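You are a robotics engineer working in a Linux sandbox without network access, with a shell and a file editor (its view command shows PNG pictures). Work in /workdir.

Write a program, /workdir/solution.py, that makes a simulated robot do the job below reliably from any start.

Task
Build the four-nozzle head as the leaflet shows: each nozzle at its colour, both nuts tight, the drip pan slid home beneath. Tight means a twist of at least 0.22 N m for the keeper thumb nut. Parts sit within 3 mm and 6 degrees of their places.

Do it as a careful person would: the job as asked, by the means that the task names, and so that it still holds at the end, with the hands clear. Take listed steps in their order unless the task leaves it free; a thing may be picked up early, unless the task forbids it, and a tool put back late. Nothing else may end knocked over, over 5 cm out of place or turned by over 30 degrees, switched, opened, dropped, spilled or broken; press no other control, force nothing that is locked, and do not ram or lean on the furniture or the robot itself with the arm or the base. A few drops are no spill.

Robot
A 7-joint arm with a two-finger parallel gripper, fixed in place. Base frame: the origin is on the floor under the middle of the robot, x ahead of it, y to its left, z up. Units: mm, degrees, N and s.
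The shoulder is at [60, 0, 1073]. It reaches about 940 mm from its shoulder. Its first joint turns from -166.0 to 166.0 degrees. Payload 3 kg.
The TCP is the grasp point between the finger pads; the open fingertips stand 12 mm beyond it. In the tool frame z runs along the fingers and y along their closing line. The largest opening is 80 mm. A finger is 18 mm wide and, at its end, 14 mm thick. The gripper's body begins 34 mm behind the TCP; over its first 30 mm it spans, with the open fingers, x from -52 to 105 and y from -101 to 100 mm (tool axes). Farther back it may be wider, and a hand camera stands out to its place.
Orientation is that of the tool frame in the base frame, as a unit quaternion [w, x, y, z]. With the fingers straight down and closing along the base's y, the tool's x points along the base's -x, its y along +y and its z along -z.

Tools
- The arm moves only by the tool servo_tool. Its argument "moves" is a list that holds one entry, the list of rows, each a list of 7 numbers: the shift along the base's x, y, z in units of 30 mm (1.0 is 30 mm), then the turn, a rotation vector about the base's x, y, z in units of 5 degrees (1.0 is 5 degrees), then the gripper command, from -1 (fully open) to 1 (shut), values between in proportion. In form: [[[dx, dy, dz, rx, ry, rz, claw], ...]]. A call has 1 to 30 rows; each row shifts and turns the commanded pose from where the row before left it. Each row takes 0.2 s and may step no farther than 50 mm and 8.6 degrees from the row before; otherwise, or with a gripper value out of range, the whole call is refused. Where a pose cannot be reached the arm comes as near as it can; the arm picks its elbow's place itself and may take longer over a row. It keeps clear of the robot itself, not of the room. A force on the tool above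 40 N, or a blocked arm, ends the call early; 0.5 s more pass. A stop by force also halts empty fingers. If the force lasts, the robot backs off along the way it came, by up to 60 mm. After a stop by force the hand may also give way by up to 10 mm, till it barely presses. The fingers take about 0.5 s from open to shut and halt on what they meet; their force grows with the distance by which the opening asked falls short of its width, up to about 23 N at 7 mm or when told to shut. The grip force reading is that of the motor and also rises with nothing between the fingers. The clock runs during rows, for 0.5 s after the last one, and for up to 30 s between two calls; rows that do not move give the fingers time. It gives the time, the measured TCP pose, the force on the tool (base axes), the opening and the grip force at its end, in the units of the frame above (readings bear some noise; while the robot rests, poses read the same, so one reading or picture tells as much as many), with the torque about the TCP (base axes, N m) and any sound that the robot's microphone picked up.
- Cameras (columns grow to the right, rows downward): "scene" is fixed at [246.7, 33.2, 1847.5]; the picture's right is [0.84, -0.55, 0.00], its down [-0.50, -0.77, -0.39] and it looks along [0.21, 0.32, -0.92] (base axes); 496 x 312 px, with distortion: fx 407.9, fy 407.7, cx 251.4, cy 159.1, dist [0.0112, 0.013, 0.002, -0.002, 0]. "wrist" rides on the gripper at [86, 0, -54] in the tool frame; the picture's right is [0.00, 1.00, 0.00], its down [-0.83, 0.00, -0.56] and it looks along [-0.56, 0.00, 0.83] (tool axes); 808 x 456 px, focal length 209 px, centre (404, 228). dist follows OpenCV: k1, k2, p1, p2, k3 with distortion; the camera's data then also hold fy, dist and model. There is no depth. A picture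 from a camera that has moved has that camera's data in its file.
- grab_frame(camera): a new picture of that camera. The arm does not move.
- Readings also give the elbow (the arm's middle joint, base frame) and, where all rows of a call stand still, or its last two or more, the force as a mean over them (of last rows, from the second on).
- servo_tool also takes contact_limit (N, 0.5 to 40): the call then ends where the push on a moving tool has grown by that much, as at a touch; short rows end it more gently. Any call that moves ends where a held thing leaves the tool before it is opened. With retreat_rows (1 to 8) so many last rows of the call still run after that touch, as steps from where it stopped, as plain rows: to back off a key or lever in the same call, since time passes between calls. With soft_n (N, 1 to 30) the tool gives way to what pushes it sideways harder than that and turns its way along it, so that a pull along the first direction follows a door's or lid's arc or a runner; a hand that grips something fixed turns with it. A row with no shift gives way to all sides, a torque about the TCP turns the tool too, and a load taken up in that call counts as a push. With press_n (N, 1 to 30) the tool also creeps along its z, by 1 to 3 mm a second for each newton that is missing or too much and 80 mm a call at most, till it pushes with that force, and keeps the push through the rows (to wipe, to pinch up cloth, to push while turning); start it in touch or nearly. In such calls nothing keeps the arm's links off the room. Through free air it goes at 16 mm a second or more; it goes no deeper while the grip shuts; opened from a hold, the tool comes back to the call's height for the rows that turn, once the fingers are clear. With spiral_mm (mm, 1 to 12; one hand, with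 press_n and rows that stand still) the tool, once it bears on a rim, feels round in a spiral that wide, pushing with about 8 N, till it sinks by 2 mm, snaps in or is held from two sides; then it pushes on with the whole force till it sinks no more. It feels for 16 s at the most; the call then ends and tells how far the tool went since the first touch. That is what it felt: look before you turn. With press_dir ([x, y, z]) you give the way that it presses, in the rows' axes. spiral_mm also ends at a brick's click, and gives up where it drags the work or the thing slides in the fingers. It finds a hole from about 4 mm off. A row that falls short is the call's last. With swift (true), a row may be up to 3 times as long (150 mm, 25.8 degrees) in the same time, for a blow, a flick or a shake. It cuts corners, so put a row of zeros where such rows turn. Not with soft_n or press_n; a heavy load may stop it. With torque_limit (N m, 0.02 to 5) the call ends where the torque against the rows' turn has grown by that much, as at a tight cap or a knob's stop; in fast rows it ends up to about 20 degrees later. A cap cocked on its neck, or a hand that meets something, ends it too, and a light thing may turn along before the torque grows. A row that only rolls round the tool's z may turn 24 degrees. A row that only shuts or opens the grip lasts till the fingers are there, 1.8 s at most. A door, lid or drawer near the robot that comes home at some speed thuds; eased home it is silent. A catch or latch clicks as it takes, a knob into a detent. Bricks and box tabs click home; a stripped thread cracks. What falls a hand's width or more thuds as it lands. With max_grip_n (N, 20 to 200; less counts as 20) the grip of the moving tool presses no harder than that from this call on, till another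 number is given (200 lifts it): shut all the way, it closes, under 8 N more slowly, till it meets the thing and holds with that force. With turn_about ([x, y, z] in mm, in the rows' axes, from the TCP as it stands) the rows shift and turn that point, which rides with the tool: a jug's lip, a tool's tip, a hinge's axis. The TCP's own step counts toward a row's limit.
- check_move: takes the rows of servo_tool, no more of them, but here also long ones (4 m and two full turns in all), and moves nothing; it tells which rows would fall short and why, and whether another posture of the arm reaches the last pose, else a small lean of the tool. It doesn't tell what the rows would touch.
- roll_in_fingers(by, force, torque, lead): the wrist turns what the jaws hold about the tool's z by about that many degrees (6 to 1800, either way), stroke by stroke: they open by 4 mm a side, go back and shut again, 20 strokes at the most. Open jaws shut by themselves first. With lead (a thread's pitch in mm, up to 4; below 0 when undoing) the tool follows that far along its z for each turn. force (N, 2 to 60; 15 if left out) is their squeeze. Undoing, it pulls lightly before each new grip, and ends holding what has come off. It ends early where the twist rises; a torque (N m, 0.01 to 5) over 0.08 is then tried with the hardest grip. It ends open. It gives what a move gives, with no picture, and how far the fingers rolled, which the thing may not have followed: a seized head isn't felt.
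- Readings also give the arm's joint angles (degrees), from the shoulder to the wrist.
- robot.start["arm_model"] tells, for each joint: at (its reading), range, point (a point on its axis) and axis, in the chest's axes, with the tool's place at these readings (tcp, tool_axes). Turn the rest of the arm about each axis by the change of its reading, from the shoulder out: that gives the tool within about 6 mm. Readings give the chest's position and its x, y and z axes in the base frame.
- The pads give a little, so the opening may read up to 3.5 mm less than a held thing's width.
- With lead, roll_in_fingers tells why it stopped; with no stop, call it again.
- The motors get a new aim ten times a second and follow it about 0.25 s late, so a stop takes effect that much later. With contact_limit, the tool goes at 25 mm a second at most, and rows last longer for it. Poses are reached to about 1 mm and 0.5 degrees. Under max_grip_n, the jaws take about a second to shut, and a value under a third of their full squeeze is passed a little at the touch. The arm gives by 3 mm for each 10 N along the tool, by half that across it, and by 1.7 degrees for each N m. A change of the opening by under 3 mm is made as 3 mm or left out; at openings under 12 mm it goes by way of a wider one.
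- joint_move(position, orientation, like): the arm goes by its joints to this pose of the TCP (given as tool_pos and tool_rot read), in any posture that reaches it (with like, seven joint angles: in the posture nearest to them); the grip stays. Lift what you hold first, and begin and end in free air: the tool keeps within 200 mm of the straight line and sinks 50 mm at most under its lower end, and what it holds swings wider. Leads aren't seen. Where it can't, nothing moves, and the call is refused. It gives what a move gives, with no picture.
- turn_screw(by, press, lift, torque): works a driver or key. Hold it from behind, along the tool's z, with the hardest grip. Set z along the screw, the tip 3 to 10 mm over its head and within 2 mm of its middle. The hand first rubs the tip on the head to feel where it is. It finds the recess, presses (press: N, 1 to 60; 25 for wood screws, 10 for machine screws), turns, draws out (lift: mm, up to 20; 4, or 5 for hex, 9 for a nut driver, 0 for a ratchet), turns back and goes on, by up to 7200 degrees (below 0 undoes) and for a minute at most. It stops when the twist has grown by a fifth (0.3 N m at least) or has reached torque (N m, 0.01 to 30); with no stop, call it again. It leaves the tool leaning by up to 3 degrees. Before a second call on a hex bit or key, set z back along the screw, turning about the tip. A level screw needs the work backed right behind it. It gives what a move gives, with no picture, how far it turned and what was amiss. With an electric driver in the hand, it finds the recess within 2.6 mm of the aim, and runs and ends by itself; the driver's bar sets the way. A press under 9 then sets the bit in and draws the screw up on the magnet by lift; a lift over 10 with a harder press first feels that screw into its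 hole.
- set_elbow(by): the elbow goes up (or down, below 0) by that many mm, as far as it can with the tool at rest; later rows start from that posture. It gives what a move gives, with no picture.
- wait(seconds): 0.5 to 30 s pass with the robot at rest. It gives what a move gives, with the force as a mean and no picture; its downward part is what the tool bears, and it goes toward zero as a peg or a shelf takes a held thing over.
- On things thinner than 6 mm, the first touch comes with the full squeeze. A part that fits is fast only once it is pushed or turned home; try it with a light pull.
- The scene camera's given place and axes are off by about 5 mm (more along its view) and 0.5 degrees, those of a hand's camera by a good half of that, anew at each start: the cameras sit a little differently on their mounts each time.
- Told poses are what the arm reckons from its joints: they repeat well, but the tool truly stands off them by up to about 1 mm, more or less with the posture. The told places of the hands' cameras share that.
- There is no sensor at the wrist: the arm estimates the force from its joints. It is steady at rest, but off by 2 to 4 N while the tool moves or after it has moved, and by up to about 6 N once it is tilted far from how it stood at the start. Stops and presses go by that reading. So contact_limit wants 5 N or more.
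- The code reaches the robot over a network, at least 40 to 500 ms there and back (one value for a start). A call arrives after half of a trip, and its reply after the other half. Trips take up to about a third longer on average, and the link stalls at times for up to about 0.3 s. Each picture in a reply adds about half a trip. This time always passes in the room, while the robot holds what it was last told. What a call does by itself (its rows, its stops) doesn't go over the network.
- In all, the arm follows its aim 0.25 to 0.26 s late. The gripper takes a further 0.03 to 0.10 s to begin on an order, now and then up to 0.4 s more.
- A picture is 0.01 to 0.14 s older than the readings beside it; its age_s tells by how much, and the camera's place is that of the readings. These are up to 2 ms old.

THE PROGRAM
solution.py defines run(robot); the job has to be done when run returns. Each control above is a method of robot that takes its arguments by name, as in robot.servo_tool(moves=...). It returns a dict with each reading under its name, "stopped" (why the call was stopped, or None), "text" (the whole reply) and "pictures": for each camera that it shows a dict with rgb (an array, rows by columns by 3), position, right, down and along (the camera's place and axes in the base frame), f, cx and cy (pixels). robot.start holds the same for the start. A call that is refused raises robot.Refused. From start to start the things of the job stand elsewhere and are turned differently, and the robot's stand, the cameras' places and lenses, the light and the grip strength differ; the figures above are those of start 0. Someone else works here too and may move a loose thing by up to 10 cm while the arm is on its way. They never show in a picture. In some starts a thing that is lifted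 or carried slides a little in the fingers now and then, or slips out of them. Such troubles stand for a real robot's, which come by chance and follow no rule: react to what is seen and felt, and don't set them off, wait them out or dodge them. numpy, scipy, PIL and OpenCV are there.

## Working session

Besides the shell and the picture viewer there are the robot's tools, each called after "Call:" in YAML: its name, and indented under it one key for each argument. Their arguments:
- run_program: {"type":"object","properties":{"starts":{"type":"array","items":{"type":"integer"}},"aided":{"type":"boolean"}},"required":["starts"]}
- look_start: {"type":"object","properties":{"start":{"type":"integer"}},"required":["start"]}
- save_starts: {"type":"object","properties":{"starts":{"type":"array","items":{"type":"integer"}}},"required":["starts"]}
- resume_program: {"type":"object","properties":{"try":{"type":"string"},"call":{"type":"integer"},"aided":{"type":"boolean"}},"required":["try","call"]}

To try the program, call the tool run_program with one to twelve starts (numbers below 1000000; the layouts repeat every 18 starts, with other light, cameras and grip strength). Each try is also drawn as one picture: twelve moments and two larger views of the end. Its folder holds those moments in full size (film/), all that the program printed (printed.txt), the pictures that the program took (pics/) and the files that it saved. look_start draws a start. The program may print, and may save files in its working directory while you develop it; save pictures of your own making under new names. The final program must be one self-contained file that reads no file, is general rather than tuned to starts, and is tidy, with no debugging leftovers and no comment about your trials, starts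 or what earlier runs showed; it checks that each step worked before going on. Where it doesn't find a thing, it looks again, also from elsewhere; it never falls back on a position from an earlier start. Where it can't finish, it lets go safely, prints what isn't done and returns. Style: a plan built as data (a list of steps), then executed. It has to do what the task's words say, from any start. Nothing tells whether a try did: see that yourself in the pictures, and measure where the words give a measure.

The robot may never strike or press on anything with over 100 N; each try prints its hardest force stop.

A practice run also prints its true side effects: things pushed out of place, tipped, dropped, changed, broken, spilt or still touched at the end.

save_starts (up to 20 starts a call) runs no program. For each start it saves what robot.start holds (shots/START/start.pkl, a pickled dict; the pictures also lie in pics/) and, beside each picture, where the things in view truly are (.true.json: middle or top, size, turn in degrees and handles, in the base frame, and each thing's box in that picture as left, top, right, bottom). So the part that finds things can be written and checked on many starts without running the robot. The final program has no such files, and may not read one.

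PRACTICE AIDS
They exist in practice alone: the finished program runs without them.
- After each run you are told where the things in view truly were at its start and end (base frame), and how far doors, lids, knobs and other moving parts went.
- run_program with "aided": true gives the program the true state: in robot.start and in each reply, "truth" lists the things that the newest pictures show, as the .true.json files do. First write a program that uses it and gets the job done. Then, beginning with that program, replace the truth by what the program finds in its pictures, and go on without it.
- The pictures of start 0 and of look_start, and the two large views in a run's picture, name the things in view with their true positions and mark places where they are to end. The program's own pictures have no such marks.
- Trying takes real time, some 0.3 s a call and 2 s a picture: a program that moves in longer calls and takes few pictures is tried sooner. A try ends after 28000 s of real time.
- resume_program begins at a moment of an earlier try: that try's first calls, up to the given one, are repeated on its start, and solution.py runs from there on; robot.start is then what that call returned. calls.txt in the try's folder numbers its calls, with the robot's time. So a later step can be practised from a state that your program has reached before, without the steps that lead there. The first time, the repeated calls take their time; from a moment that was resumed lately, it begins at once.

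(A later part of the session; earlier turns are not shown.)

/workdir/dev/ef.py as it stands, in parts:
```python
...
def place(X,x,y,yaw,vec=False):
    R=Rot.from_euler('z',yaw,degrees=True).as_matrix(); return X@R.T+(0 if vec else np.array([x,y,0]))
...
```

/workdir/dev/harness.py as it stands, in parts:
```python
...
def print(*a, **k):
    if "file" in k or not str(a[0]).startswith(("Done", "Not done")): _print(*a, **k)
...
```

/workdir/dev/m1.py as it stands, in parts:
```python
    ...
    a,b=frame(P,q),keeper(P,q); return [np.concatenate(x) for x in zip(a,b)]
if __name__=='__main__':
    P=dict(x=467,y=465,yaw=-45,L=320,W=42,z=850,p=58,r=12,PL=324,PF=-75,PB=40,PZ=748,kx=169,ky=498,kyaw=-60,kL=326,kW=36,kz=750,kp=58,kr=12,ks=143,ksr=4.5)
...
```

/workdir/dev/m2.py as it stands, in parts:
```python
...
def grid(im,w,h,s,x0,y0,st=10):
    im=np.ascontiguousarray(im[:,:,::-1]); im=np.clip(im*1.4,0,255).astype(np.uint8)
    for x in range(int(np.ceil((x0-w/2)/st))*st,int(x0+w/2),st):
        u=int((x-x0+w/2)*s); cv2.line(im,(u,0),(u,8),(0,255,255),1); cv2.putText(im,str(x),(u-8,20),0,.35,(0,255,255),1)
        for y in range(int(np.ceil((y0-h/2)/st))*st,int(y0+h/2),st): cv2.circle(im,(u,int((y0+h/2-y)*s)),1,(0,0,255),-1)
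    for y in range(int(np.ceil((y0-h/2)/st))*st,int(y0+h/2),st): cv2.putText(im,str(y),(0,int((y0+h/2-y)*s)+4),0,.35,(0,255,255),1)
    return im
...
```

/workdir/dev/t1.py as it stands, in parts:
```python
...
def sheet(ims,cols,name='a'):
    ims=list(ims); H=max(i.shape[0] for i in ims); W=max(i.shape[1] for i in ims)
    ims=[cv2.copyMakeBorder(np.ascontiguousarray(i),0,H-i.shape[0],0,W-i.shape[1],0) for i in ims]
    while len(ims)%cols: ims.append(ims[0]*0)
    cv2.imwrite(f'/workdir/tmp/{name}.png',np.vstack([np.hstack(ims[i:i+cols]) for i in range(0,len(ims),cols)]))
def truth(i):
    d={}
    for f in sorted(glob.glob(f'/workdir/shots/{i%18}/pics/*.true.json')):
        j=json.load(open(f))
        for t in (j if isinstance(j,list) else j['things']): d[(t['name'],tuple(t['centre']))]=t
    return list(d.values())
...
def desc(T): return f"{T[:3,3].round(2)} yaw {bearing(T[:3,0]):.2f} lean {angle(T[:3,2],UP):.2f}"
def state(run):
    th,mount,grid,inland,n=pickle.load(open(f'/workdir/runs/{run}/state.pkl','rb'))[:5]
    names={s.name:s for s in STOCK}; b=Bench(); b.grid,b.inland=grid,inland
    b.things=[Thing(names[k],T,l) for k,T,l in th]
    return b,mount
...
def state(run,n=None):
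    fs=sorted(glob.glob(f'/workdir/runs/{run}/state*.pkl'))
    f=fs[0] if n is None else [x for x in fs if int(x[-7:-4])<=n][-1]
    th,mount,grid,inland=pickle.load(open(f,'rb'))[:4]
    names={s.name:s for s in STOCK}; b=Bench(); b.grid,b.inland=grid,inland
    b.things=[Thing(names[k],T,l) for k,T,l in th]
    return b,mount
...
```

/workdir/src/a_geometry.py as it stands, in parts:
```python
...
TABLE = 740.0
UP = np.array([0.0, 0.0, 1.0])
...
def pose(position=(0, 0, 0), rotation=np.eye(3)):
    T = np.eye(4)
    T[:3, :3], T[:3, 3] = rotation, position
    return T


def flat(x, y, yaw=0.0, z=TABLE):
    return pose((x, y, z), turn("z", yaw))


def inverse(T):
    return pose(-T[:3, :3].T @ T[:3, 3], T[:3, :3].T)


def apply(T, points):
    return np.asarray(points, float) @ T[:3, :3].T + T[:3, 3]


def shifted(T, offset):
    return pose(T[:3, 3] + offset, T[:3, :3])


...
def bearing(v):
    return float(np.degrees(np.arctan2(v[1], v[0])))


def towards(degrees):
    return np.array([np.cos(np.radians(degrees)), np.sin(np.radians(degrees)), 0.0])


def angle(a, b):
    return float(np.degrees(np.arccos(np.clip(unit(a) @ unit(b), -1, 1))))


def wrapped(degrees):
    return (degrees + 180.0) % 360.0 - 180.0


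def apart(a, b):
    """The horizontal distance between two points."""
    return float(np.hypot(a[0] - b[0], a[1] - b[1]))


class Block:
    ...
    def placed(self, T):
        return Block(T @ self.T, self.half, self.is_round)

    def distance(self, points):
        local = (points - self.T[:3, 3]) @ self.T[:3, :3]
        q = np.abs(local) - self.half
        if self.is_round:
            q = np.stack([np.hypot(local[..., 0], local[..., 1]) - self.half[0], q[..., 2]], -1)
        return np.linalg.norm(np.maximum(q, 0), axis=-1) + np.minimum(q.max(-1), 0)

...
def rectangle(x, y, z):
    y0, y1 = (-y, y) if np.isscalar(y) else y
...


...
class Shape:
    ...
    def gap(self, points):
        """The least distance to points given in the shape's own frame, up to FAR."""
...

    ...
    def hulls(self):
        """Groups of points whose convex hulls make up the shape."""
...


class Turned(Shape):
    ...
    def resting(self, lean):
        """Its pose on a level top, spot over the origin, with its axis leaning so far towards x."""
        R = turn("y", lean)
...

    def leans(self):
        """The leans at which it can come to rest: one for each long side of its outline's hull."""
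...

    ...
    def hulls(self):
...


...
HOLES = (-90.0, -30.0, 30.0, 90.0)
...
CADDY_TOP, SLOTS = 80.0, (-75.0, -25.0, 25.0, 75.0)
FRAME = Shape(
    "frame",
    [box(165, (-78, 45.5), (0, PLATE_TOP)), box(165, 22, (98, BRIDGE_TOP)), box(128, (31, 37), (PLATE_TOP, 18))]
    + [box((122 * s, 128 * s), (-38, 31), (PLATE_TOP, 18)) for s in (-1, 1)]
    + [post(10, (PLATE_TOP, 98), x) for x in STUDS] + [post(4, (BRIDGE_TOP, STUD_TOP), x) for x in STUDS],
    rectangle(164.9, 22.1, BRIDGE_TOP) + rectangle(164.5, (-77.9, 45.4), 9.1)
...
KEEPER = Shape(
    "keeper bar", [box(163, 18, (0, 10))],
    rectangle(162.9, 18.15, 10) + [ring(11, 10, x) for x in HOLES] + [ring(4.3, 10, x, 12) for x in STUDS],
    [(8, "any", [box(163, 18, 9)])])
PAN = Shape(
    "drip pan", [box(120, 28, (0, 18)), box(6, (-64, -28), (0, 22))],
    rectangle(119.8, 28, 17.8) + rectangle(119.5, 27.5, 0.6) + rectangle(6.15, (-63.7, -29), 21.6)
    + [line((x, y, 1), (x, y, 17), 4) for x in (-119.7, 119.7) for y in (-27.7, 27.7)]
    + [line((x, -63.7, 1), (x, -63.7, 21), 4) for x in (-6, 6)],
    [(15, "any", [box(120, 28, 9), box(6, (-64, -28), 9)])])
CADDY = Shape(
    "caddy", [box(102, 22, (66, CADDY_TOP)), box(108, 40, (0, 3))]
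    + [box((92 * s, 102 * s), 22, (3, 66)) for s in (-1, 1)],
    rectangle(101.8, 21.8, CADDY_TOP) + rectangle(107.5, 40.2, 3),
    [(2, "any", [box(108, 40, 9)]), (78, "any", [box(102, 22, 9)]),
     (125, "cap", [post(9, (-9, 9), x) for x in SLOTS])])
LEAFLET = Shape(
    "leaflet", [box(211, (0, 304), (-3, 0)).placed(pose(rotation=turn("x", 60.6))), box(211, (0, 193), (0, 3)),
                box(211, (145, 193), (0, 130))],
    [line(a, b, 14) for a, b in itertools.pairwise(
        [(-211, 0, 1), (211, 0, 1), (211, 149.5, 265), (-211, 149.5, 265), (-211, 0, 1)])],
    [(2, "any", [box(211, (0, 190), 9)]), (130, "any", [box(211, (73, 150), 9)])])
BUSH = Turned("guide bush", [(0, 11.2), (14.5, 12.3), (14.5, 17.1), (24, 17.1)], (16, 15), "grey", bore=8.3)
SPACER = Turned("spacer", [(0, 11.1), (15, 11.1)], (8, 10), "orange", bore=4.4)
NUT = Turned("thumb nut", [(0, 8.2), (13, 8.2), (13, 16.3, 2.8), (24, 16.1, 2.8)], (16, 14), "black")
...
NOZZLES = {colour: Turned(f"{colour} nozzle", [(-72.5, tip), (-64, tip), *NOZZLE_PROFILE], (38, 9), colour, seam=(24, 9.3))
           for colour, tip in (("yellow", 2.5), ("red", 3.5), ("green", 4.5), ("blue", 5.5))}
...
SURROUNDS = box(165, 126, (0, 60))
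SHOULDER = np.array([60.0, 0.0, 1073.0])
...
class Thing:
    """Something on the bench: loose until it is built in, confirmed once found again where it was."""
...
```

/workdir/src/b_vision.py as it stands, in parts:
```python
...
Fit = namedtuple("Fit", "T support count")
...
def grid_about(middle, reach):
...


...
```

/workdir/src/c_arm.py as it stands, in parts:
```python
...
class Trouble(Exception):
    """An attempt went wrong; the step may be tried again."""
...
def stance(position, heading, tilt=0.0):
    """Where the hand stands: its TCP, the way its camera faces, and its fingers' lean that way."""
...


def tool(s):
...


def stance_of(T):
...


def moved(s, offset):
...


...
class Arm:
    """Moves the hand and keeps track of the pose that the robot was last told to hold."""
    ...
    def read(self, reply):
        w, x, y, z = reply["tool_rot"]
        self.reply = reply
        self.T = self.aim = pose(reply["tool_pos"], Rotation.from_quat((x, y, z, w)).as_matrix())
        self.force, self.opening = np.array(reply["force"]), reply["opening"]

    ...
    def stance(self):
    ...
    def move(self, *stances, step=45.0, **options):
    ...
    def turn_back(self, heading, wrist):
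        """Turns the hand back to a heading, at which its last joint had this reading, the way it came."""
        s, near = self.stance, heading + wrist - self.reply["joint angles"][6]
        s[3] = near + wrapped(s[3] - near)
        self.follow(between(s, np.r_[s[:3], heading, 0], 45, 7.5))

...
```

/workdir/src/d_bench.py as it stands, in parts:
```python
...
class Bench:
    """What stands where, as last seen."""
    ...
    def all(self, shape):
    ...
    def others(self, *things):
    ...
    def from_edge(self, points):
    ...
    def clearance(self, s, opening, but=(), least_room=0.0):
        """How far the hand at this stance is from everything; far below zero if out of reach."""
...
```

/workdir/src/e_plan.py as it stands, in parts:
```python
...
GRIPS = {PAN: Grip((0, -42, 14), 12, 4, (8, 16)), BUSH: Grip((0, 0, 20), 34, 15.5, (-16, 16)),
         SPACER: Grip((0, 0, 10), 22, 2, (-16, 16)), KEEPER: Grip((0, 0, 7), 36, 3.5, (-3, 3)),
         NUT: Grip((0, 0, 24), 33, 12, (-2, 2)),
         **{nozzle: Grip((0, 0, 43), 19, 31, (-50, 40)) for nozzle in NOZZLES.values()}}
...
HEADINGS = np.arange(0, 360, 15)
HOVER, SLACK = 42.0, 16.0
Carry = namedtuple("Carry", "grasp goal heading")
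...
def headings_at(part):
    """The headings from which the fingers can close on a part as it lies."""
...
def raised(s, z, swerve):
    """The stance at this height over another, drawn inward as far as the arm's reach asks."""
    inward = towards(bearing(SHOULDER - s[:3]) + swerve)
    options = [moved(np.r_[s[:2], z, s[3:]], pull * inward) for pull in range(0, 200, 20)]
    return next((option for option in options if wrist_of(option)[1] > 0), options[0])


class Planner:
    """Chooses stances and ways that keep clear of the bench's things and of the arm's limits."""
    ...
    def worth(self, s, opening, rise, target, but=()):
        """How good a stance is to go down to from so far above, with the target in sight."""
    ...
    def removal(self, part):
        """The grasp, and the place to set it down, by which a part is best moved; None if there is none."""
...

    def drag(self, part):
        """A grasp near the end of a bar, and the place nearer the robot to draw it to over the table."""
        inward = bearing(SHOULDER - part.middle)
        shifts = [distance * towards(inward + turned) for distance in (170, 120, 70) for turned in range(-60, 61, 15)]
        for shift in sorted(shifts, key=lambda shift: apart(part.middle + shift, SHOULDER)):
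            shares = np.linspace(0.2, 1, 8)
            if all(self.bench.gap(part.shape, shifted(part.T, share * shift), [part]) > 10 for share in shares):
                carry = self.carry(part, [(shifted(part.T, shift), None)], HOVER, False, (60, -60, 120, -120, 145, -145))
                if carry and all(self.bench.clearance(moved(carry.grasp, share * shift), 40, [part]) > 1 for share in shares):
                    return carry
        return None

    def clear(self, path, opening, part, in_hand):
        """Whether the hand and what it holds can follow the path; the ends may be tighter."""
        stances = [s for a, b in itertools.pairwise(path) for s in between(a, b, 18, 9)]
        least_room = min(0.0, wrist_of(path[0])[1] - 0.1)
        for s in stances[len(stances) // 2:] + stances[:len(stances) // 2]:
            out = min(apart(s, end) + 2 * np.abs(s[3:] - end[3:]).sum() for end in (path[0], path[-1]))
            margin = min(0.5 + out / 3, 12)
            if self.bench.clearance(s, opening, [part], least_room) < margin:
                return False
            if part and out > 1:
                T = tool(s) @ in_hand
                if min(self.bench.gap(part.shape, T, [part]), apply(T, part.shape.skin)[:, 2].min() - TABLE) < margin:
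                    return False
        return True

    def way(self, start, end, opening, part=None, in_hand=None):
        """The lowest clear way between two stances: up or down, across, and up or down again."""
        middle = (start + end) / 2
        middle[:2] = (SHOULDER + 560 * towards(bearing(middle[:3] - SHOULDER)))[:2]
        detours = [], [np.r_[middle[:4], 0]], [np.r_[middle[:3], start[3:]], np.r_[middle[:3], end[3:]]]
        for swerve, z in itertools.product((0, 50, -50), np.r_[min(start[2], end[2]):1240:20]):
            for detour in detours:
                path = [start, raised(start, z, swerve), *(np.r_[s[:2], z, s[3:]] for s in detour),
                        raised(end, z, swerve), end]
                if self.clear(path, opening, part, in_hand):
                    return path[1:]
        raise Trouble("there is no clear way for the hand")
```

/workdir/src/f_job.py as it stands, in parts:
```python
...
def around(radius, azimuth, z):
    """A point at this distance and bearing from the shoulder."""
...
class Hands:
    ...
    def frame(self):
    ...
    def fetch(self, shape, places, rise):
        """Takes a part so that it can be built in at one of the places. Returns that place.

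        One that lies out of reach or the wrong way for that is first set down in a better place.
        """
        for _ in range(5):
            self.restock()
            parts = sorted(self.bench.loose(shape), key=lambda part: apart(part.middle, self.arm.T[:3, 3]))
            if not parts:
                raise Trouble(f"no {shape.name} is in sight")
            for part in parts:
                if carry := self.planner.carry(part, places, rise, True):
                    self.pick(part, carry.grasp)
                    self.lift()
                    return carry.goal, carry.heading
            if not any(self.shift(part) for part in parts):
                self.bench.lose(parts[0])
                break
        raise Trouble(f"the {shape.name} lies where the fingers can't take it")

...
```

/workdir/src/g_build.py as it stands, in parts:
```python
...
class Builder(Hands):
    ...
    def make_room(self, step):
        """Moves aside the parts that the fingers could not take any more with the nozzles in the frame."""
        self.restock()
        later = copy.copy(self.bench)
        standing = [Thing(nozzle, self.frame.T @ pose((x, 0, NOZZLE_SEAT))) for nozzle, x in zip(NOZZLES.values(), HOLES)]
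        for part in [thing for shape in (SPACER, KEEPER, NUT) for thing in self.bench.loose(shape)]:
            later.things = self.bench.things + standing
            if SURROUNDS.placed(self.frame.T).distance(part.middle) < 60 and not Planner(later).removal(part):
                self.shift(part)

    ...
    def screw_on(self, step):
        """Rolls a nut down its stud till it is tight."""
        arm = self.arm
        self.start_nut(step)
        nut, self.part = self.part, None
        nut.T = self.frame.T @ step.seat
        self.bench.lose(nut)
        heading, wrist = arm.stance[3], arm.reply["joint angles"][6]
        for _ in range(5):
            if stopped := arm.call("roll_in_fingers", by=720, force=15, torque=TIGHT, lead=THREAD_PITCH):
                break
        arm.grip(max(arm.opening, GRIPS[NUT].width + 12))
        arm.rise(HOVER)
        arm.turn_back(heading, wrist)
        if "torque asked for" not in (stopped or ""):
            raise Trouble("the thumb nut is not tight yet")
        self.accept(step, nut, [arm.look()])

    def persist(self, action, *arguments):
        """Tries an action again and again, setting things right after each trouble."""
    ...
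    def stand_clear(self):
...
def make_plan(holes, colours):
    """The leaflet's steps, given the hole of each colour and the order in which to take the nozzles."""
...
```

```bash
cd /workdir; cat > dev/e25.py <<'E'
exec(open('/workdir/dev/t1.py').read())
print(truth(0)[0].keys()); print(sorted({t['name'] for i in range(18) for t in truth(i)}))
for d in sorted(glob.glob('runs/02[01]_*')):
    b,m=state(d[5:]); F=b.all(FRAME)[0].T; iF=inverse(F)
    edge=b.grid[np.abs(b.inland)<3]; e=apply(iF,edge)
    r=cv2.minAreaRect(np.float32(e[:,:2]))
    def f(s): 
        return ' '.join('(%d,%d,%d)'%(*(iF@t.T)[:2,3],bearing((iF@t.T)[:3,0])) for t in b.all(s))
    print(d[9:],'r %d az %d turn %d'%(apart(F[:3,3],SHOULDER),bearing(F[:3,3]-SHOULDER),wrapped(bearing(F[:3,1])-bearing(F[:3,3]-SHOULDER))),'sh',apply(iF,SHOULDER)[:2].round(),'table',np.round(r[0]),np.round(r[1]),round(r[2]),'leaf',f(LEAFLET),'caddy',f(CADDY),'pan',f(PAN),'keep',f(KEEPER))
P=[];R=[];G=[]
for d in sorted(glob.glob('runs/02[01]_*')):
    b,m=state(d[5:]); iF=inverse(b.all(FRAME)[0].T)
    for t in b.things:
        if t.shape in (BUSH,SPACER,NUT): P.append((iF@t.T)[:2,3]); R.append(apart(t.middle,SHOULDER)); G.append(b.gap(t.shape,t.T,[t]))
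P=np.array(P); print(P.min(0),P.max(0),np.percentile(R,[0,5,50,95,100]),np.percentile(G,[0,2,5,10,25,50]))
im=np.full((700,1300,3),255,np.uint8)
for x,y in P: cv2.circle(im,(int(x+650),int(350-y)),4,(0,0,0),-1)
cv2.rectangle(im,(650-165,350-45),(650+165,350+78),(255,0,0))
for d in sorted(glob.glob('runs/02[01]_*')):
    b,m=state(d[5:]); iF=inverse(b.all(FRAME)[0].T)
    for s,c in ((KEEPER,(0,160,0)),(PAN,(0,0,255)),(CADDY,(200,0,200)),(LEAFLET,(160,160,160))):
        for t in b.all(s):
            h=cv2.convexHull(np.int32(apply(iF@t.T,s.skin)[:,:2]*(1,-1)+(650,350))); cv2.polylines(im,[h],True,c)
cv2.imwrite('tmp/a.png',im)
E
python dev/e25.py
```

```text
dict_keys(['name', 'centre', 'size', 'yaw', 'tilt', 'foot_top_z', 'box'])
['blue trial nozzle', 'drip pan', 'green trial nozzle', 'guide bush', 'keeper bar', 'keeper thumb nut', 'leaflet', 'nozzle caddy', 'orange spacer', 'red trial nozzle', 'yellow trial nozzle']
start0 r 618 az 48 turn -4 sh [  44. -617.] table [0. 0.] [0. 0.] 0 leaf (152,210,17) caddy (-343,100,159) pan (265,-92,85) keep (-231,-188,164)
start15 r 471 az -37 turn -7 sh [  59. -468.] table [0. 0.] [0. 0.] 0 leaf (-120,192,1) caddy (-339,56,157) pan (281,-164,3) keep (-339,-135,167)
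start2 r 519 az 49 turn -4 sh [  44. -517.] table [0. 0.] [0. 0.] 0 leaf (-78,203,-9) caddy (-331,-63,176) pan (273,-145,7) keep (-439,36,178)
start3 r 520 az 49 turn -4 sh [  44. -518.] table [0. 0.] [0. 0.] 0 leaf (-6,211,-4) caddy (-312,-23,-176) pan (381,-122,9) keep (-166,-163,160)
start6 r 619 az 48 turn -3 sh [  42. -618.] table [0. 0.] [0. 0.] 0 leaf (-79,205,8) caddy (-331,-28,156) pan (421,-133,-174) keep (-204,-180,168)
start7 r 601 az 4 turn -4 sh [  50. -600.] table [0. 0.] [0. 0.] 0 leaf (84,210,0) caddy (-276,-110,159) pan (355,-138,9) keep (-489,89,87)
start10 r 633 az 57 turn -13 sh [ 143. -618.] table [0. 0.] [0. 0.] 0 leaf (-17,164,-16) caddy (-319,34,178) pan (288,-176,176) keep (-313,-175,172)
start11 r 460 az 12 turn -12 sh [  99. -450.] table [0. 0.] [0. 0.] 0 leaf (-21,233,-10) caddy (-309,-33,-162) pan (389,-123,-5) keep (-180,-170,169)
start12 r 519 az 49 turn -4 sh [  43. -518.] table [0. 0.] [0. 0.] 0 leaf (82,156,0) caddy (-299,32,167) pan (371,-168,175) keep (-248,-162,160)
start13 r 574 az 54 turn -9 sh [  93. -567.] table [0. 0.] [0. 0.] 0 leaf (-74,181,2) caddy (-359,67,176) pan (295,-163,0) keep (-356,-130,171)
start15 r 471 az -37 turn -7 sh [  59. -468.] table [0. 0.] [0. 0.] 0 leaf (-120,192,1) caddy (-339,56,157) pan (282,-164,3) keep (-339,-135,167)
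start4 r 452 az 6 turn -6 sh [  51. -450.] table [0. 0.] [0. 0.] 0 leaf (92,206,-12) caddy (-365,-22,-173) pan (331,-151,1) keep (-286,-144,168)
start5 r 519 az 49 turn -4 sh [  43. -518.] table [0. 0.] [0. 0.] 0 leaf (-104,166,-1) caddy (-317,91,173) pan (310,-57,88) keep (-203,-134,170)
start7 r 601 az 4 turn -4 sh [  51. -600.] table [0. 0.] [0. 0.] 0 leaf (85,210,0) caddy (-276,-110,159) pan (354,-138,9) keep (-489,89,87)
start8 r 657 az 8 turn -8 sh [ 100. -650.] table [0. 0.] [0. 0.] 0 leaf (34,231,-16) caddy (-245,-81,144) pan (150,-162,-3) keep (-212,-227,-176)
start9 r 648 az 0 turn 0 sh [  -0. -649.] table [0. 0.] [0. 0.] 0 leaf (116,200,0) caddy (-352,86,179) pan (243,-175,-3) keep (-219,-128,146)
[-142.51 -212.23] [516.48 229.36] [280.58 346.04 633.26 801.08 867.02] [ 9.34 20.65 24.49 28.75 30.   30.  ]
```

View /workdir/tmp/a.png

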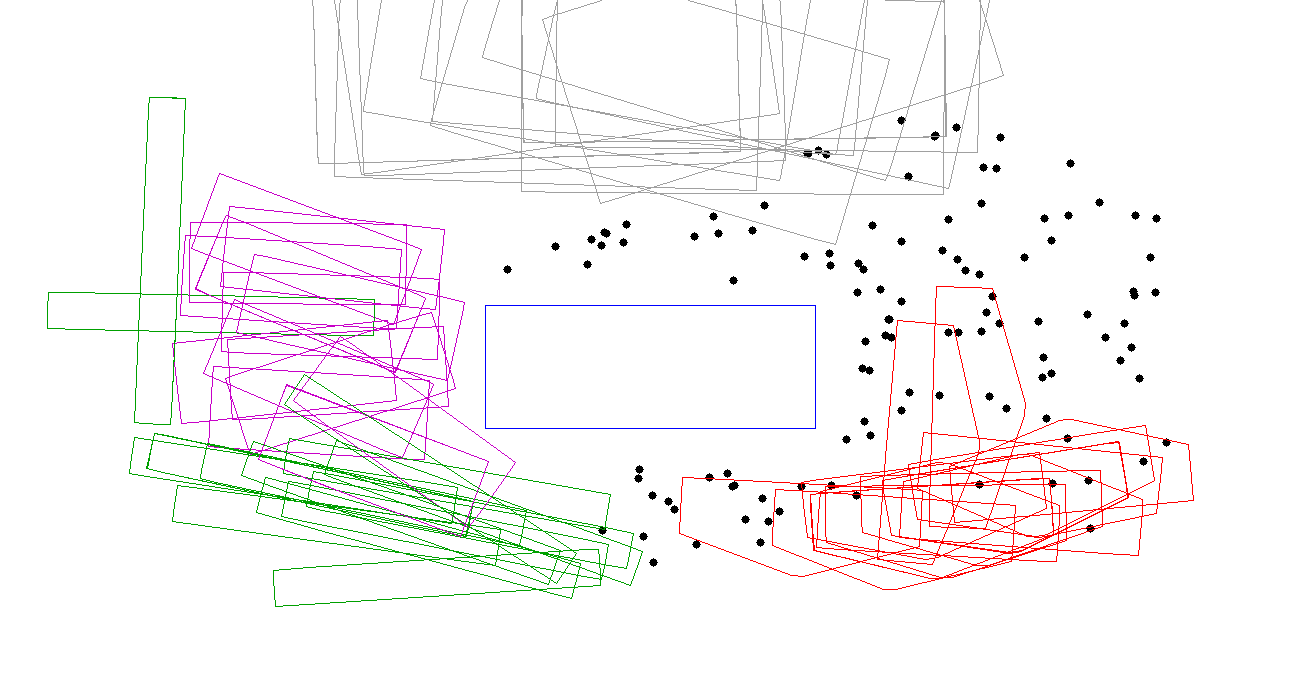

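```bash
cd /workdir; cat > dev/sim.py <<'E'
# offline planner test: perfect sensing, kinematics only
import sys,time,glob,pickle,types
exec(open('/workdir/dev/t1.py').read())
LOG=[]
def note(*a): LOG.append(' '.join(desc(x) if isinstance(x,np.ndarray) and x.shape==(4,4) else str(x) for x in a))
def checkpoint(*a): pass
OBS=[]
for d in sorted(glob.glob('/workdir/runs/02[01]_*')):
    b,m=state(d.split('/')[-1]); iF=inverse(b.all(FRAME)[0].T)
    OBS.append([(t.shape,iF@t.T) for t in b.things])
def layout(seed):
    rng=np.random.default_rng(seed)
    while True:
        az=rng.uniform(-40,60); F=flat(*around(rng.uniform(445,670),az,0)[:2],az-90+rng.uniform(-15,10))
        b=Bench(); b.things=[Thing(FRAME,F,False)]
        b.grid=grid_about(F[:3,3],780); l=apply(inverse(F),b.grid); front=rng.uniform(235,290)
        b.inland=np.minimum(np.minimum(600-abs(l[...,0]),l[...,1]+front),560-l[...,1]).astype(np.float32)
        def put(shape,pool,jit,yaw,gap,rmax):
            for _ in range(60):
                c=[T for o in OBS for s,T in o if s in pool]; T=c[rng.integers(len(c))]
                T=F@flat(*(T[:2,3]+rng.uniform(-jit,jit,2)),bearing(T[:3,0])+rng.uniform(-yaw,yaw),0)
                T[2,3]=TABLE
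                if b.gap(shape,T)>gap and b.from_edge(apply(T,shape.skin)).min()>5 and 275<apart(apply(T,shape.middle),SHOULDER)<rmax:
                    b.things.append(Thing(shape,T,shape is not LEAFLET)); return True
        if not (put(LEAFLET,[LEAFLET],15,5,29,2000) and put(CADDY,[CADDY],35,12,10,800) and put(PAN,[PAN],35,10,12,860) and put(KEEPER,[KEEPER],35,10,10,880)): continue
        C=b.all(CADDY)[0].T
        for n,x in zip(NOZZLES.values(),rng.permutation(SLOTS)): b.things.append(Thing(n,C@pose((x,0,CADDY_TOP))))
        if all(put(s,[BUSH,SPACER,NUT],35,180,18,875) for s in [BUSH]*4+[SPACER]*2+[NUT]*2): return b,rng
class Fake:
    Refused=KeyError
    def __init__(s): s.T=tool(stance(np.array([126,373,1100.]),0)); s.o=80.; s.rows=0; s.start=s.reply(); s.H=None
    def reply(s,stopped=None):
        x,y,z,w=Rotation.from_matrix(s.T[:3,:3]).as_quat(); st=stance_of(s.T)
        return {'tool_rot':[w,x,y,z],'tool_pos':s.T[:3,3],'force':[0,0,0],'opening':s.o,'stopped':stopped,'text':'','joint angles':[0]*6+[bearing(st[:3]-SHOULDER)-st[3]]}
    def servo_tool(s,moves,**k):
        for r in moves[0]:
            s.T=pose(s.T[:3,3]+30*np.array(r[:3]),Rotation.from_rotvec(5*np.array(r[3:6]),degrees=True).as_matrix()@s.T[:3,:3]); s.rows+=1
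            s.o=max((1-r[6])*40,s.width)
        return s.reply()
    width=0
    def roll_in_fingers(s,**k): s.T=shifted(s.T,-8*UP); s.o=51; s.width=0; return s.reply('torque asked for')
def fit(shape,T,*a,**k): return Fit(T,1.0,100)
class Sim(Builder):
    def __init__(s,b,rng,nudge):
        super().__init__(Fake()); s.bench=b; s.planner=Planner(b); s.rng=rng; s.nudge=nudge; s.shifts=0; s.picks=0
        s.arm.look=lambda: types.SimpleNamespace(tool=s.arm.T)
        s.arm.advance=lambda t,way: (s.arm.move(t),0.0)[1]
        b.strike_off=lambda *a: False
    def restock(s):
        for t in s.bench.lost:
            if isinstance(t.shape,Turned):
                lean=min(t.shape.leans(),key=lambda l:abs(l-angle(t.T[:3,2],UP))); spot=apply(t.T,(0,0,t.shape.spot[0]))
                if t.T[2,3]<TABLE+40: t.T=flat(*spot[:2],bearing(t.T[:3,2]))@t.shape.resting(lean)
            s.bench.things.append(t)
        s.bench.lost=[]
    def pick(s,part,grasp):
        if s.rng.random()<s.nudge and part.shape is not CADDY and part.T[2,3]<TABLE+30:
            for _ in range(30):
                T=shifted(part.T,s.rng.uniform(30,100)*towards(s.rng.uniform(0,360)))
                if s.bench.gap(part.shape,T,[part])>12 and s.bench.from_edge(apply(T,part.shape.skin)).min()>10 and apart(T[:3,3],SHOULDER)<880:
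                    part.T=T; raise Trouble('nudged')
        s.picks+=1
        s.arm.robot.width=0
        grip=s.arm.grip
        def g(o): s.arm.robot.width=GRIPS[part.shape].width; grip(o)
        s.arm.grip=g; super().pick(part,grasp)
        def h(o): s.arm.robot.width=0; grip(o)
        s.arm.grip=h
    def check_hold(s,view): s.part.T=view.tool@s.in_hand; return 0
    def look_at(s,step): return []
def one(seed,nudge=0.0,verbose=False):
    b,rng=layout(seed); H=Sim(b,rng,nudge); LOG.clear(); t0=time.process_time()
    holes=dict(zip(NOZZLES,HOLES)); reach={t.shape:apart(t.middle,SHOULDER) for t in b.things}
    steps=make_plan(holes,sorted(holes,key=lambda c:reach[NOZZLES[c]])); out='ok'
    global print; keep=print; print=lambda *a:None
    try:
        for step in steps: note('STEP',step.title); H.persist(H.carry_out,step)
        H.stand_clear()
    except Trouble as t: out=f'FAIL {step.title}: {t}'
    print=keep
    tr=[l for l in LOG if l.startswith('TROUBLE') and 'nudged' not in l]
    print(seed,out,'picks',H.picks,'troubles',len(tr),tr[:1] if out=='ok' else '','cpu %.0f'%(time.process_time()-t0),flush=True)
    if verbose: print('\n'.join(l for l in LOG if not l.startswith(('refit','gripped','near','short','seated'))))
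    return H
def plan_view(H,name='a'):
    b=H.bench; iF=inverse(H.frame.T); im=np.full((760,1300,3),255,np.uint8)
    for t in b.things+b.lost:
        for h in t.shape.hulls(): cv2.polylines(im,[cv2.convexHull(np.int32(apply(iF@t.T,h)[:,:2]*(1,-1)+(650,420)))],True,(0,0,0) if t.loose else (255,0,0))
    for r in (300,850): cv2.circle(im,tuple(np.int32(apply(iF,SHOULDER)[:2]*(1,-1)+(650,420)).tolist()),r,(0,200,0))
    cv2.imwrite(f'/workdir/tmp/{name}.png',im)
if __name__=='__main__':
    a,z=int(sys.argv[1]),int(sys.argv[2])
    for seed in range(a,z): H=one(seed,float(sys.argv[3]),z-a==1)
    if z-a==1: plan_view(H)
E
(timeout 550 python dev/sim.py 0 20 0 > tmp/s0.txt 2>&1 &) ; timeout 550 python dev/sim.py 20 40 0 > tmp/s1.txt 2>&1; sleep 5; cat tmp/s0.txt tmp/s1.txt | cut -c1-170
```

```text
0 FAIL seat guide bush 1: the fingers missed the guide bush picks 9 troubles 8  cpu 3
1 FAIL slide the drip pan home: the fingers missed the drip pan picks 9 troubles 8  cpu 1
2 FAIL slide the drip pan home: the fingers missed the drip pan picks 9 troubles 8  cpu 2
3 FAIL seat guide bush 1: the fingers missed the guide bush picks 9 troubles 8  cpu 3
4 FAIL slide the drip pan home: the fingers missed the drip pan picks 9 troubles 8  cpu 1
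5 FAIL seat guide bush 1: the fingers missed the guide bush picks 9 troubles 8  cpu 3
6 FAIL seat guide bush 1: the fingers missed the guide bush picks 9 troubles 8  cpu 3
7 FAIL seat guide bush 1: the fingers missed the guide bush picks 9 troubles 8  cpu 3
8 FAIL seat guide bush 1: the fingers missed the guide bush picks 9 troubles 8  cpu 2
9 FAIL seat guide bush 1: the fingers missed the guide bush picks 9 troubles 8  cpu 3
10 FAIL seat guide bush 1: the fingers missed the guide bush picks 9 troubles 8  cpu 2
11 FAIL seat guide bush 1: the fingers missed the guide bush picks 9 troubles 8  cpu 2
12 FAIL slide the drip pan home: the fingers missed the drip pan picks 9 troubles 8  cpu 1
13 FAIL seat guide bush 1: the fingers missed the guide bush picks 9 troubles 8  cpu 3
14 FAIL seat guide bush 1: the fingers missed the guide bush picks 9 troubles 8  cpu 4
15 FAIL seat guide bush 1: the fingers missed the guide bush picks 9 troubles 8  cpu 3
16 FAIL seat guide bush 1: the fingers missed the guide bush picks 9 troubles 8  cpu 2
17 FAIL seat guide bush 1: the fingers missed the guide bush picks 9 troubles 8  cpu 2
18 FAIL seat guide bush 1: the fingers missed the guide bush picks 9 troubles 8  cpu 3
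19 FAIL seat guide bush 1: the fingers missed the guide bush picks 9 troubles 8  cpu 3
20 FAIL slide the drip pan home: the fingers missed the drip pan picks 9 troubles 8  cpu 1
21 FAIL slide the drip pan home: the fingers missed the drip pan picks 9 troubles 8  cpu 1
22 FAIL slide the drip pan home: the fingers missed the drip pan picks 9 troubles 8  cpu 2
23 FAIL seat guide bush 1: the fingers missed the guide bush picks 9 troubles 8  cpu 2
24 FAIL slide the drip pan home: the fingers missed the drip pan picks 9 troubles 8  cpu 1
25 FAIL slide the drip pan home: the fingers missed the drip pan picks 9 troubles 8  cpu 1
26 FAIL seat guide bush 1: the fingers missed the guide bush picks 9 troubles 8  cpu 6
27 FAIL slide the drip pan home: the fingers missed the drip pan picks 9 troubles 8  cpu 1
28 FAIL seat guide bush 1: the fingers missed the guide bush picks 9 troubles 8  cpu 8
29 FAIL seat guide bush 1: the fingers missed the guide bush picks 9 troubles 8  cpu 2
30 FAIL slide the drip pan home: the fingers missed the drip pan picks 9 troubles 8  cpu 1
31 FAIL seat guide bush 1: the fingers missed the guide bush picks 9 troubles 8  cpu 2
32 FAIL slide the drip pan home: the fingers missed the drip pan picks 9 troubles 8  cpu 1
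33 FAIL slide the drip pan home: the drip pan lies where the fingers can't take it picks 1 troubles 8  cpu 2
34 FAIL slide the drip pan home: the fingers missed the drip pan picks 9 troubles 8  cpu 1
35 FAIL slide the drip pan home: the fingers missed the drip pan picks 9 troubles 8  cpu 1
36 FAIL slide the drip pan home: the fingers missed the drip pan picks 9 troubles 8  cpu 1
37 FAIL seat guide bush 1: the fingers missed the guide bush picks 9 troubles 8  cpu 2
38 FAIL seat guide bush 1: the fingers missed the guide bush picks 9 troubles 8  cpu 2
39 FAIL seat guide bush 1: the fingers missed the guide bush picks 9 troubles 8  cpu 3
```

```bash
cd /workdir; python - <<'E'
s=open('dev/sim.py').read()
s=s.replace("        grip=s.arm.grip\n","        grip=lambda o: Arm.grip(s.arm,o)\n")
s=s.replace("    if verbose: print(","    if verbose: print(")
open('dev/sim.py','w').write(s)
E
cat > dev/simall.sh <<'E'
# simall.sh from count nudge
cd /workdir; h=$(($2/2)); export OMP_NUM_THREADS=1 OPENBLAS_NUM_THREADS=1
timeout 560 python dev/sim.py $1 $(($1+h)) $3 > tmp/s0.txt 2>&1 &
timeout 560 python dev/sim.py $(($1+h)) $(($1+$2)) $3 > tmp/s1.txt 2>&1; wait
cat tmp/s0.txt tmp/s1.txt | grep -v "ok picks [0-9]* troubles 0" | cut -c1-170; echo clean: $(cat tmp/s0.txt tmp/s1.txt | grep -c "ok picks [0-9]* troubles 0"); cat tmp/s0.txt tmp/s1.txt | awk '{if($NF>m)m=$NF; t+=$NF} END{print "cpu max",m,"mean",t/NR}'
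E
sh dev/simall.sh 0 60 0
```

```text
8 FAIL lay the keeper bar over the nozzles: the keeper bar lies where the fingers can't take it picks 12 troubles 8  cpu 17
25 FAIL screw thumb nut 1 tight: there is no clear way for the hand picks 21 troubles 8  cpu 38
28 FAIL screw thumb nut 2 tight: the thumb nut lies where the fingers can't take it picks 16 troubles 8  cpu 39
33 FAIL slide the drip pan home: the drip pan lies where the fingers can't take it picks 1 troubles 8  cpu 2
38 FAIL lay the keeper bar over the nozzles: the keeper bar lies where the fingers can't take it picks 14 troubles 8  cpu 30
clean: 55
cpu max 39 mean 15.1333
```

```bash
cd /workdir; cat > dev/e26.py <<'E'
import sys; seeds=[int(a) for a in sys.argv[2:]]; nudge=float(sys.argv[1])
__name__='x'; exec(open('/workdir/dev/sim.py').read())
ims=[]
for s in seeds:
    H=one(s,nudge); plan_view(H); ims.append(cv2.resize(cv2.imread('tmp/a.png'),None,fx=.6,fy=.6,interpolation=cv2.INTER_AREA))
    i=[k for k,l in enumerate(LOG) if l.startswith('STEP')][-1]
    L=[l for l in LOG[i:] if not l.startswith(('refit','gripped','near','short','seated'))]
    print('\n'.join(l[:120] for l in L[:9]))
sheet(ims,2)
E
python dev/e26.py 0 8 25 28 33 38
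```

```text
8 FAIL lay the keeper bar over the nozzles: the keeper bar lies where the fingers can't take it picks 12 troubles 8  cpu 18
STEP lay the keeper bar over the nozzles
carry keeper bar True -inf None None
carry keeper bar False -inf None None
carry keeper bar False -inf None None
carry keeper bar False -inf None None
carry keeper bar False -inf None None
carry keeper bar False -inf None None
carry keeper bar False -inf None None
carry keeper bar False -inf None None
25 FAIL screw thumb nut 1 tight: there is no clear way for the hand picks 21 troubles 8  cpu 37
STEP screw thumb nut 1 tight
carry thumb nut True 21.8863848032661 [344.3  -70.75 764.   -13.97   0.  ] -3.5129150652288033
TROUBLE there is no clear way for the hand
carry thumb nut True 21.8863848032661 [344.3  -70.75 764.   -13.97   0.  ] -3.5129150652288033
TROUBLE there is no clear way for the hand
carry thumb nut True 21.8863848032661 [344.3  -70.75 764.   -13.97   0.  ] -3.5129150652288033
TROUBLE there is no clear way for the hand
carry thumb nut True 21.8863848032661 [344.3  -70.75 764.   -13.97   0.  ] -3.5129150652288033
TROUBLE there is no clear way for the hand
28 FAIL screw thumb nut 2 tight: the thumb nut lies where the fingers can't take it picks 16 troubles 8  cpu 42
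STEP screw thumb nut 2 tight
carry thumb nut True -inf None None
carry thumb nut False -inf None None
carry thumb nut False -inf None None
TROUBLE the thumb nut lies where the fingers can't take it
carry thumb nut True -inf None None
carry thumb nut False -inf None None
carry thumb nut False -inf None None
TROUBLE the thumb nut lies where the fingers can't take it
33 FAIL slide the drip pan home: the drip pan lies where the fingers can't take it picks 1 troubles 8  cpu 2
STEP slide the drip pan home
carry guide bush False 24.9 [507.8    9.89 760.     1.27   0.  ] -22.56598154326252
carry drip pan True -inf None None
carry drip pan False -inf None None
TROUBLE the drip pan lies where the fingers can't take it
carry drip pan True -inf None None
carry drip pan False -inf None None
TROUBLE the drip pan lies where the fingers can't take it
carry drip pan True -inf None None
38 FAIL lay the keeper bar over the nozzles: the keeper bar lies where the fingers can't take it picks 14 troubles 8  cpu 31
STEP lay the keeper bar over the nozzles
carry keeper bar True -inf None None
carry keeper bar False -inf None None
carry keeper bar False 4.604781033662709 [258.23 333.01 756.5  107.75 -22.  ] 107.7468808054434
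carry keeper bar True -inf None None
carry keeper bar False -inf None None
carry keeper bar False -inf None None
carry keeper bar False -inf None None
carry keeper bar False -inf None None
```

View /workdir/tmp/a.png

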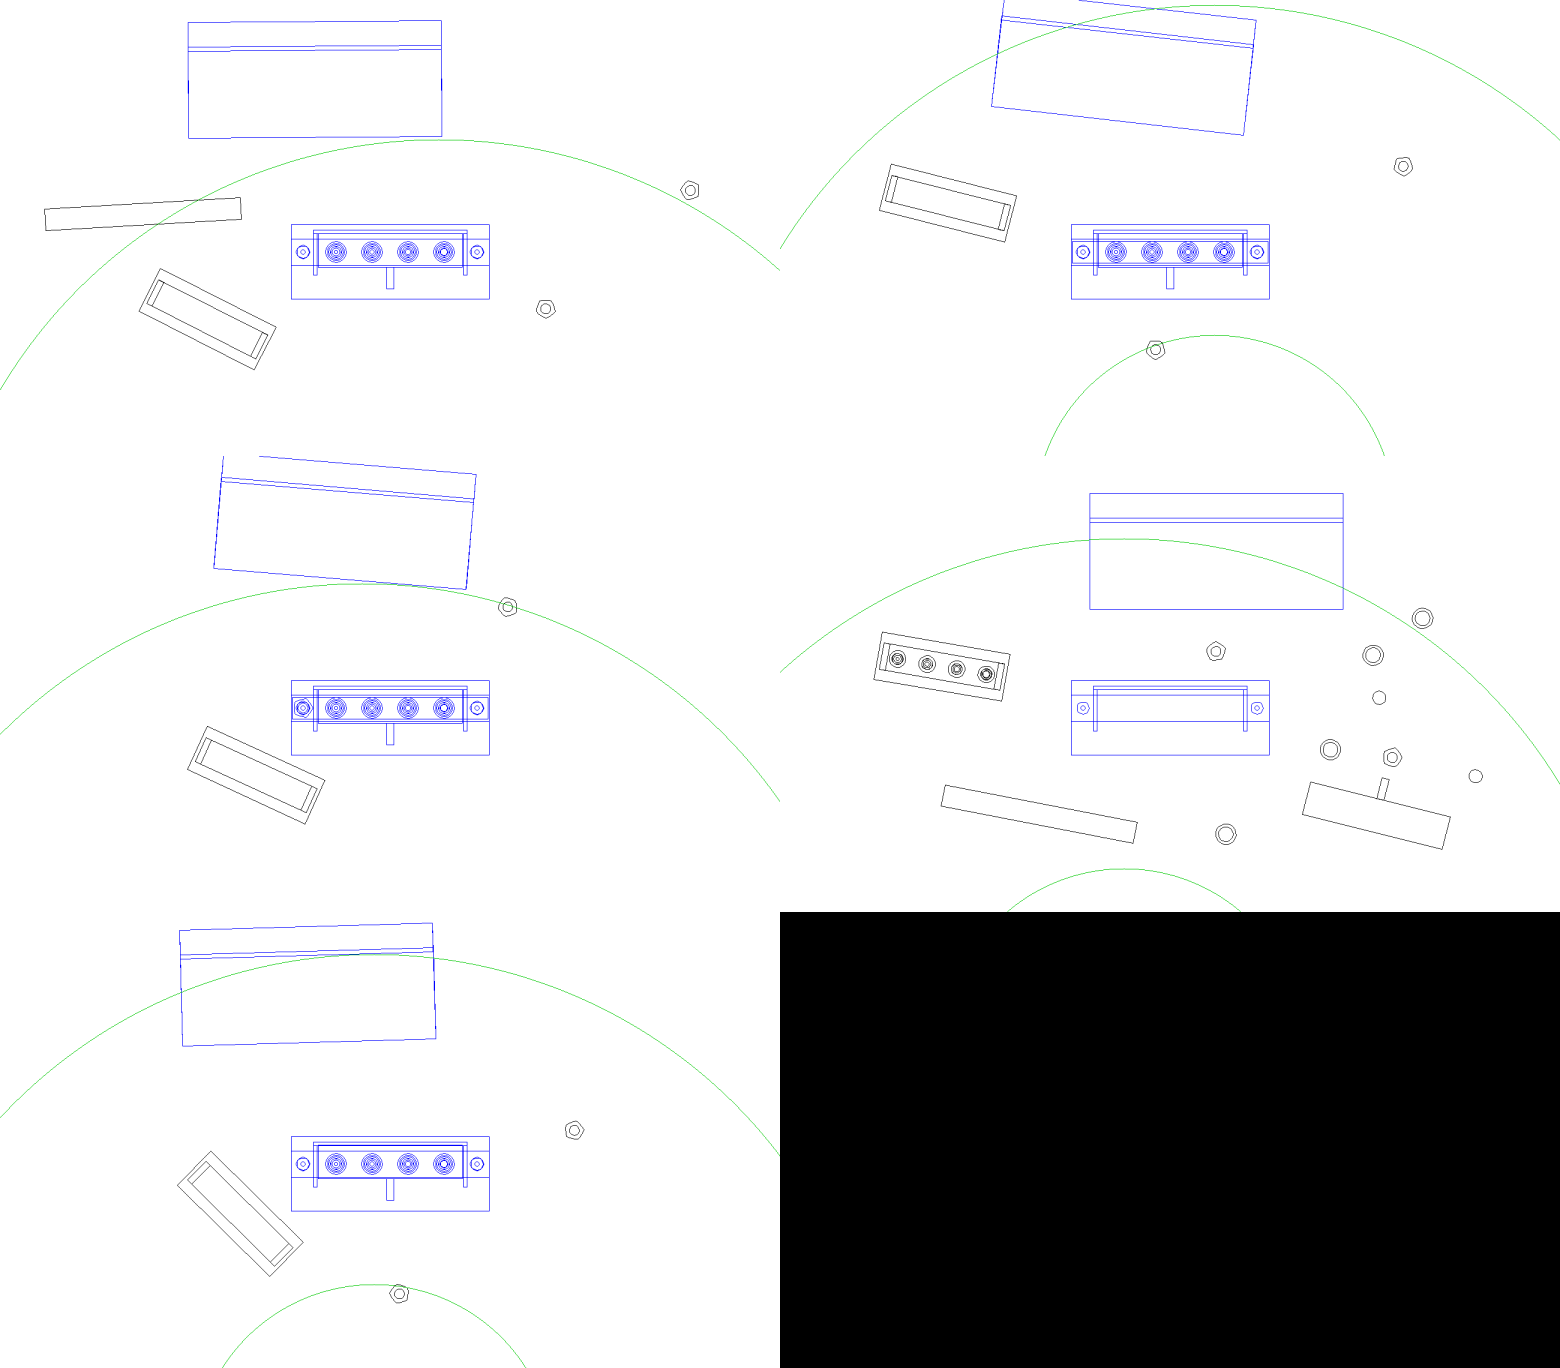

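```bash
cd /workdir; cat > dev/sub.py <<'E'
def sub(f,a,b):
    s=open(f).read(); assert s.count(a)==1,(f,a,s.count(a)); open(f,'w').write(s.replace(a,b))
A,B,C,D,E,F,G=[f'/workdir/src/{n}.py' for n in 'a_geometry b_vision c_arm d_bench e_plan f_job g_build'.split()]
E
cat > dev/e27.py <<'E'
__name__='x'; exec(open('/workdir/dev/sim.py').read())
b,r=layout(38); k=b.all(KEEPER)[0]; iF=inverse(b.all(FRAME)[0].T); print(desc(iF@k.T),apart(k.middle,SHOULDER),apply(iF,SHOULDER))
H=one(38); print([ (t.shape.name,desc(iF@t.T)) for t in H.bench.lost+H.bench.all(KEEPER)]); print('\n'.join(l[:150] for l in LOG if 'keeper' in l and 'inf' not in l))
E
python dev/e27.py
```

```text
[-189.61 -226.14    0.  ] yaw -173.84 lean 0.00 319.2786372770235 [ -26.31 -500.5   333.  ]
38 FAIL lay the keeper bar over the nozzles: the keeper bar lies where the fingers can't take it picks 14 troubles 8  cpu 32
[('keeper bar', '[-101.07 -492.21    0.  ] yaw -173.84 lean 0.00')]
STEP lay the keeper bar over the nozzles
carry keeper bar False 4.604781033662709 [258.23 333.01 756.5  107.75 -22.  ] 107.7468808054434
refit keeper bar [295.97 215.07 740.  ] yaw 107.75 lean 0.00 1.0 100 by [0. 0. 0.]
refit keeper bar [295.97 215.07 740.  ] yaw 107.75 lean 0.00 1.0 100 by [0. 0. 0.]
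carry keeper bar False 3.719429129178055 [124.96 242.31 756.5  107.75 -22.  ] 107.74688080544348
refit keeper bar [170.33 100.56 740.  ] yaw 107.75 lean 0.00 1.0 100 by [0. 0. 0.]
refit keeper bar [170.33 100.56 740.  ] yaw 107.75 lean 0.00 1.0 100 by [0. 0. 0.]
TROUBLE the keeper bar lies where the fingers can't take it
TROUBLE the keeper bar lies where the fingers can't take it
TROUBLE the keeper bar lies where the fingers can't take it
TROUBLE the keeper bar lies where the fingers can't take it
TROUBLE the keeper bar lies where the fingers can't take it
TROUBLE the keeper bar lies where the fingers can't take it
TROUBLE the keeper bar lies where the fingers can't take it
TROUBLE the keeper bar lies where the fingers can't take it
```

```bash
cd /workdir; python - <<'E'
exec(open('dev/sub.py').read())
sub(E,'''    """The stance at this height over another, drawn inward as far as the arm's reach asks."""
    inward = towards(bearing(SHOULDER - s[:3]) + swerve)
''','''    """The stance at this height over another, drawn in or pushed out as far as the arm's reach asks."""
    inward = towards(bearing(SHOULDER - s[:3]) + swerve) * np.sign(apart(s, SHOULDER) - EASY_REACH)
''')
sub(E,'''HOVER, SLACK = 42.0, 16.0''','''HOVER, SLACK, EASY_REACH = 42.0, 16.0, 560.0''')
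sub(E,'''(SHOULDER + 560 * towards''','''(SHOULDER + EASY_REACH * towards''')
s=open(E).read(); i,j=s.index('    def drag('),s.index('    def clear(')
s=s[:i]+'''    def drag(self, part):
        """A grasp near the end of a bar, and a place to draw it to, over the table, where it is easier to take."""
        bench, shares = self.bench, np.linspace(0.2, 1, 8)

        def ease(shift):
            point = apply(part.T, (0, 0, 16)) + shift
            worths = [self.worth(stance(point, heading), GRIPS[part.shape].width + SLACK, HOVER, point, [part])
                      for heading in headings_at(part)]
            return max(*worths, -20 - abs(apart(point, SHOULDER) - EASY_REACH) / 5) - np.linalg.norm(shift) / 40

        least = min(8.0, bench.gap(part.shape, part.T, [part]) - 1)
        shifts = [distance * towards(way) for distance in (50, 110, 170) for way in range(0, 360, 15)]
        shifts = [shift for shift in shifts if bench.from_edge(apply(part.T, part.shape.skin) + shift).min() > 0
                  and all(bench.gap(part.shape, shifted(part.T, share * shift), [part]) > least for share in shares)]
        for shift in sorted(shifts, key=ease, reverse=True)[:15]:
            carry = self.carry(part, [(shifted(part.T, shift), None)], HOVER, False, (60, -60, 120, -120, 145, -145))
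            if carry and all(bench.clearance(moved(carry.grasp, share * shift), 40, [part]) > 1 for share in shares):
                return carry
        return None

'''+s[j:]
open(E,'w').write(s)
sub(F,'''        One that lies out of reach or the wrong way for that is first set down in a better place.
''','''        One that lies out of reach or the wrong way for that is first set down in a better place;
        failing that, a small part that lies close to it is.
''')
sub(F,'''            if not any(self.shift(part) for part in parts):
''','''            neighbours = [thing for part in parts for thing in self.bench.others(*parts)
                          if thing.loose and thing.shape in (BUSH, SPACER, NUT)
                          and apart(thing.middle, apply(part.T, GRIPS[shape].point)) < 65]
            if not any(self.shift(thing) for thing in parts + neighbours):
''')
sub(G,'''            if SURROUNDS.placed(self.frame.T).distance(part.middle) < 60 and not Planner(later).removal(part):
''','''            if not Planner(later).removal(part):
''')
s=open('dev/sim.py').read()
s=s.replace('''    rng=np.random.default_rng(seed)
''','''    rng=np.random.default_rng(abs(seed))
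    if seed<0: return state(sorted(glob.glob('/workdir/runs/02[01]_*'))[-seed-1].split('/')[-1])[0],rng
''')
open('dev/sim.py','w').write(s)
E
python dev/e26.py 0 8 25 28 33 38 | grep -E "^[0-9]"; sh dev/simall.sh -16 16 0
```

```text
8 FAIL lay the keeper bar over the nozzles: the keeper bar lies where the fingers can't take it picks 12 troubles 8  cpu 24
25 FAIL screw thumb nut 1 tight: there is no clear way for the hand picks 21 troubles 8  cpu 38
28 FAIL screw thumb nut 2 tight: the thumb nut lies where the fingers can't take it picks 16 troubles 8  cpu 43
33 ok picks 19 troubles 0 [] cpu 18
38 FAIL screw thumb nut 1 tight: there is no clear way for the hand picks 22 troubles 8  cpu 40
clean: 16
cpu max 21 mean 15.8125
```

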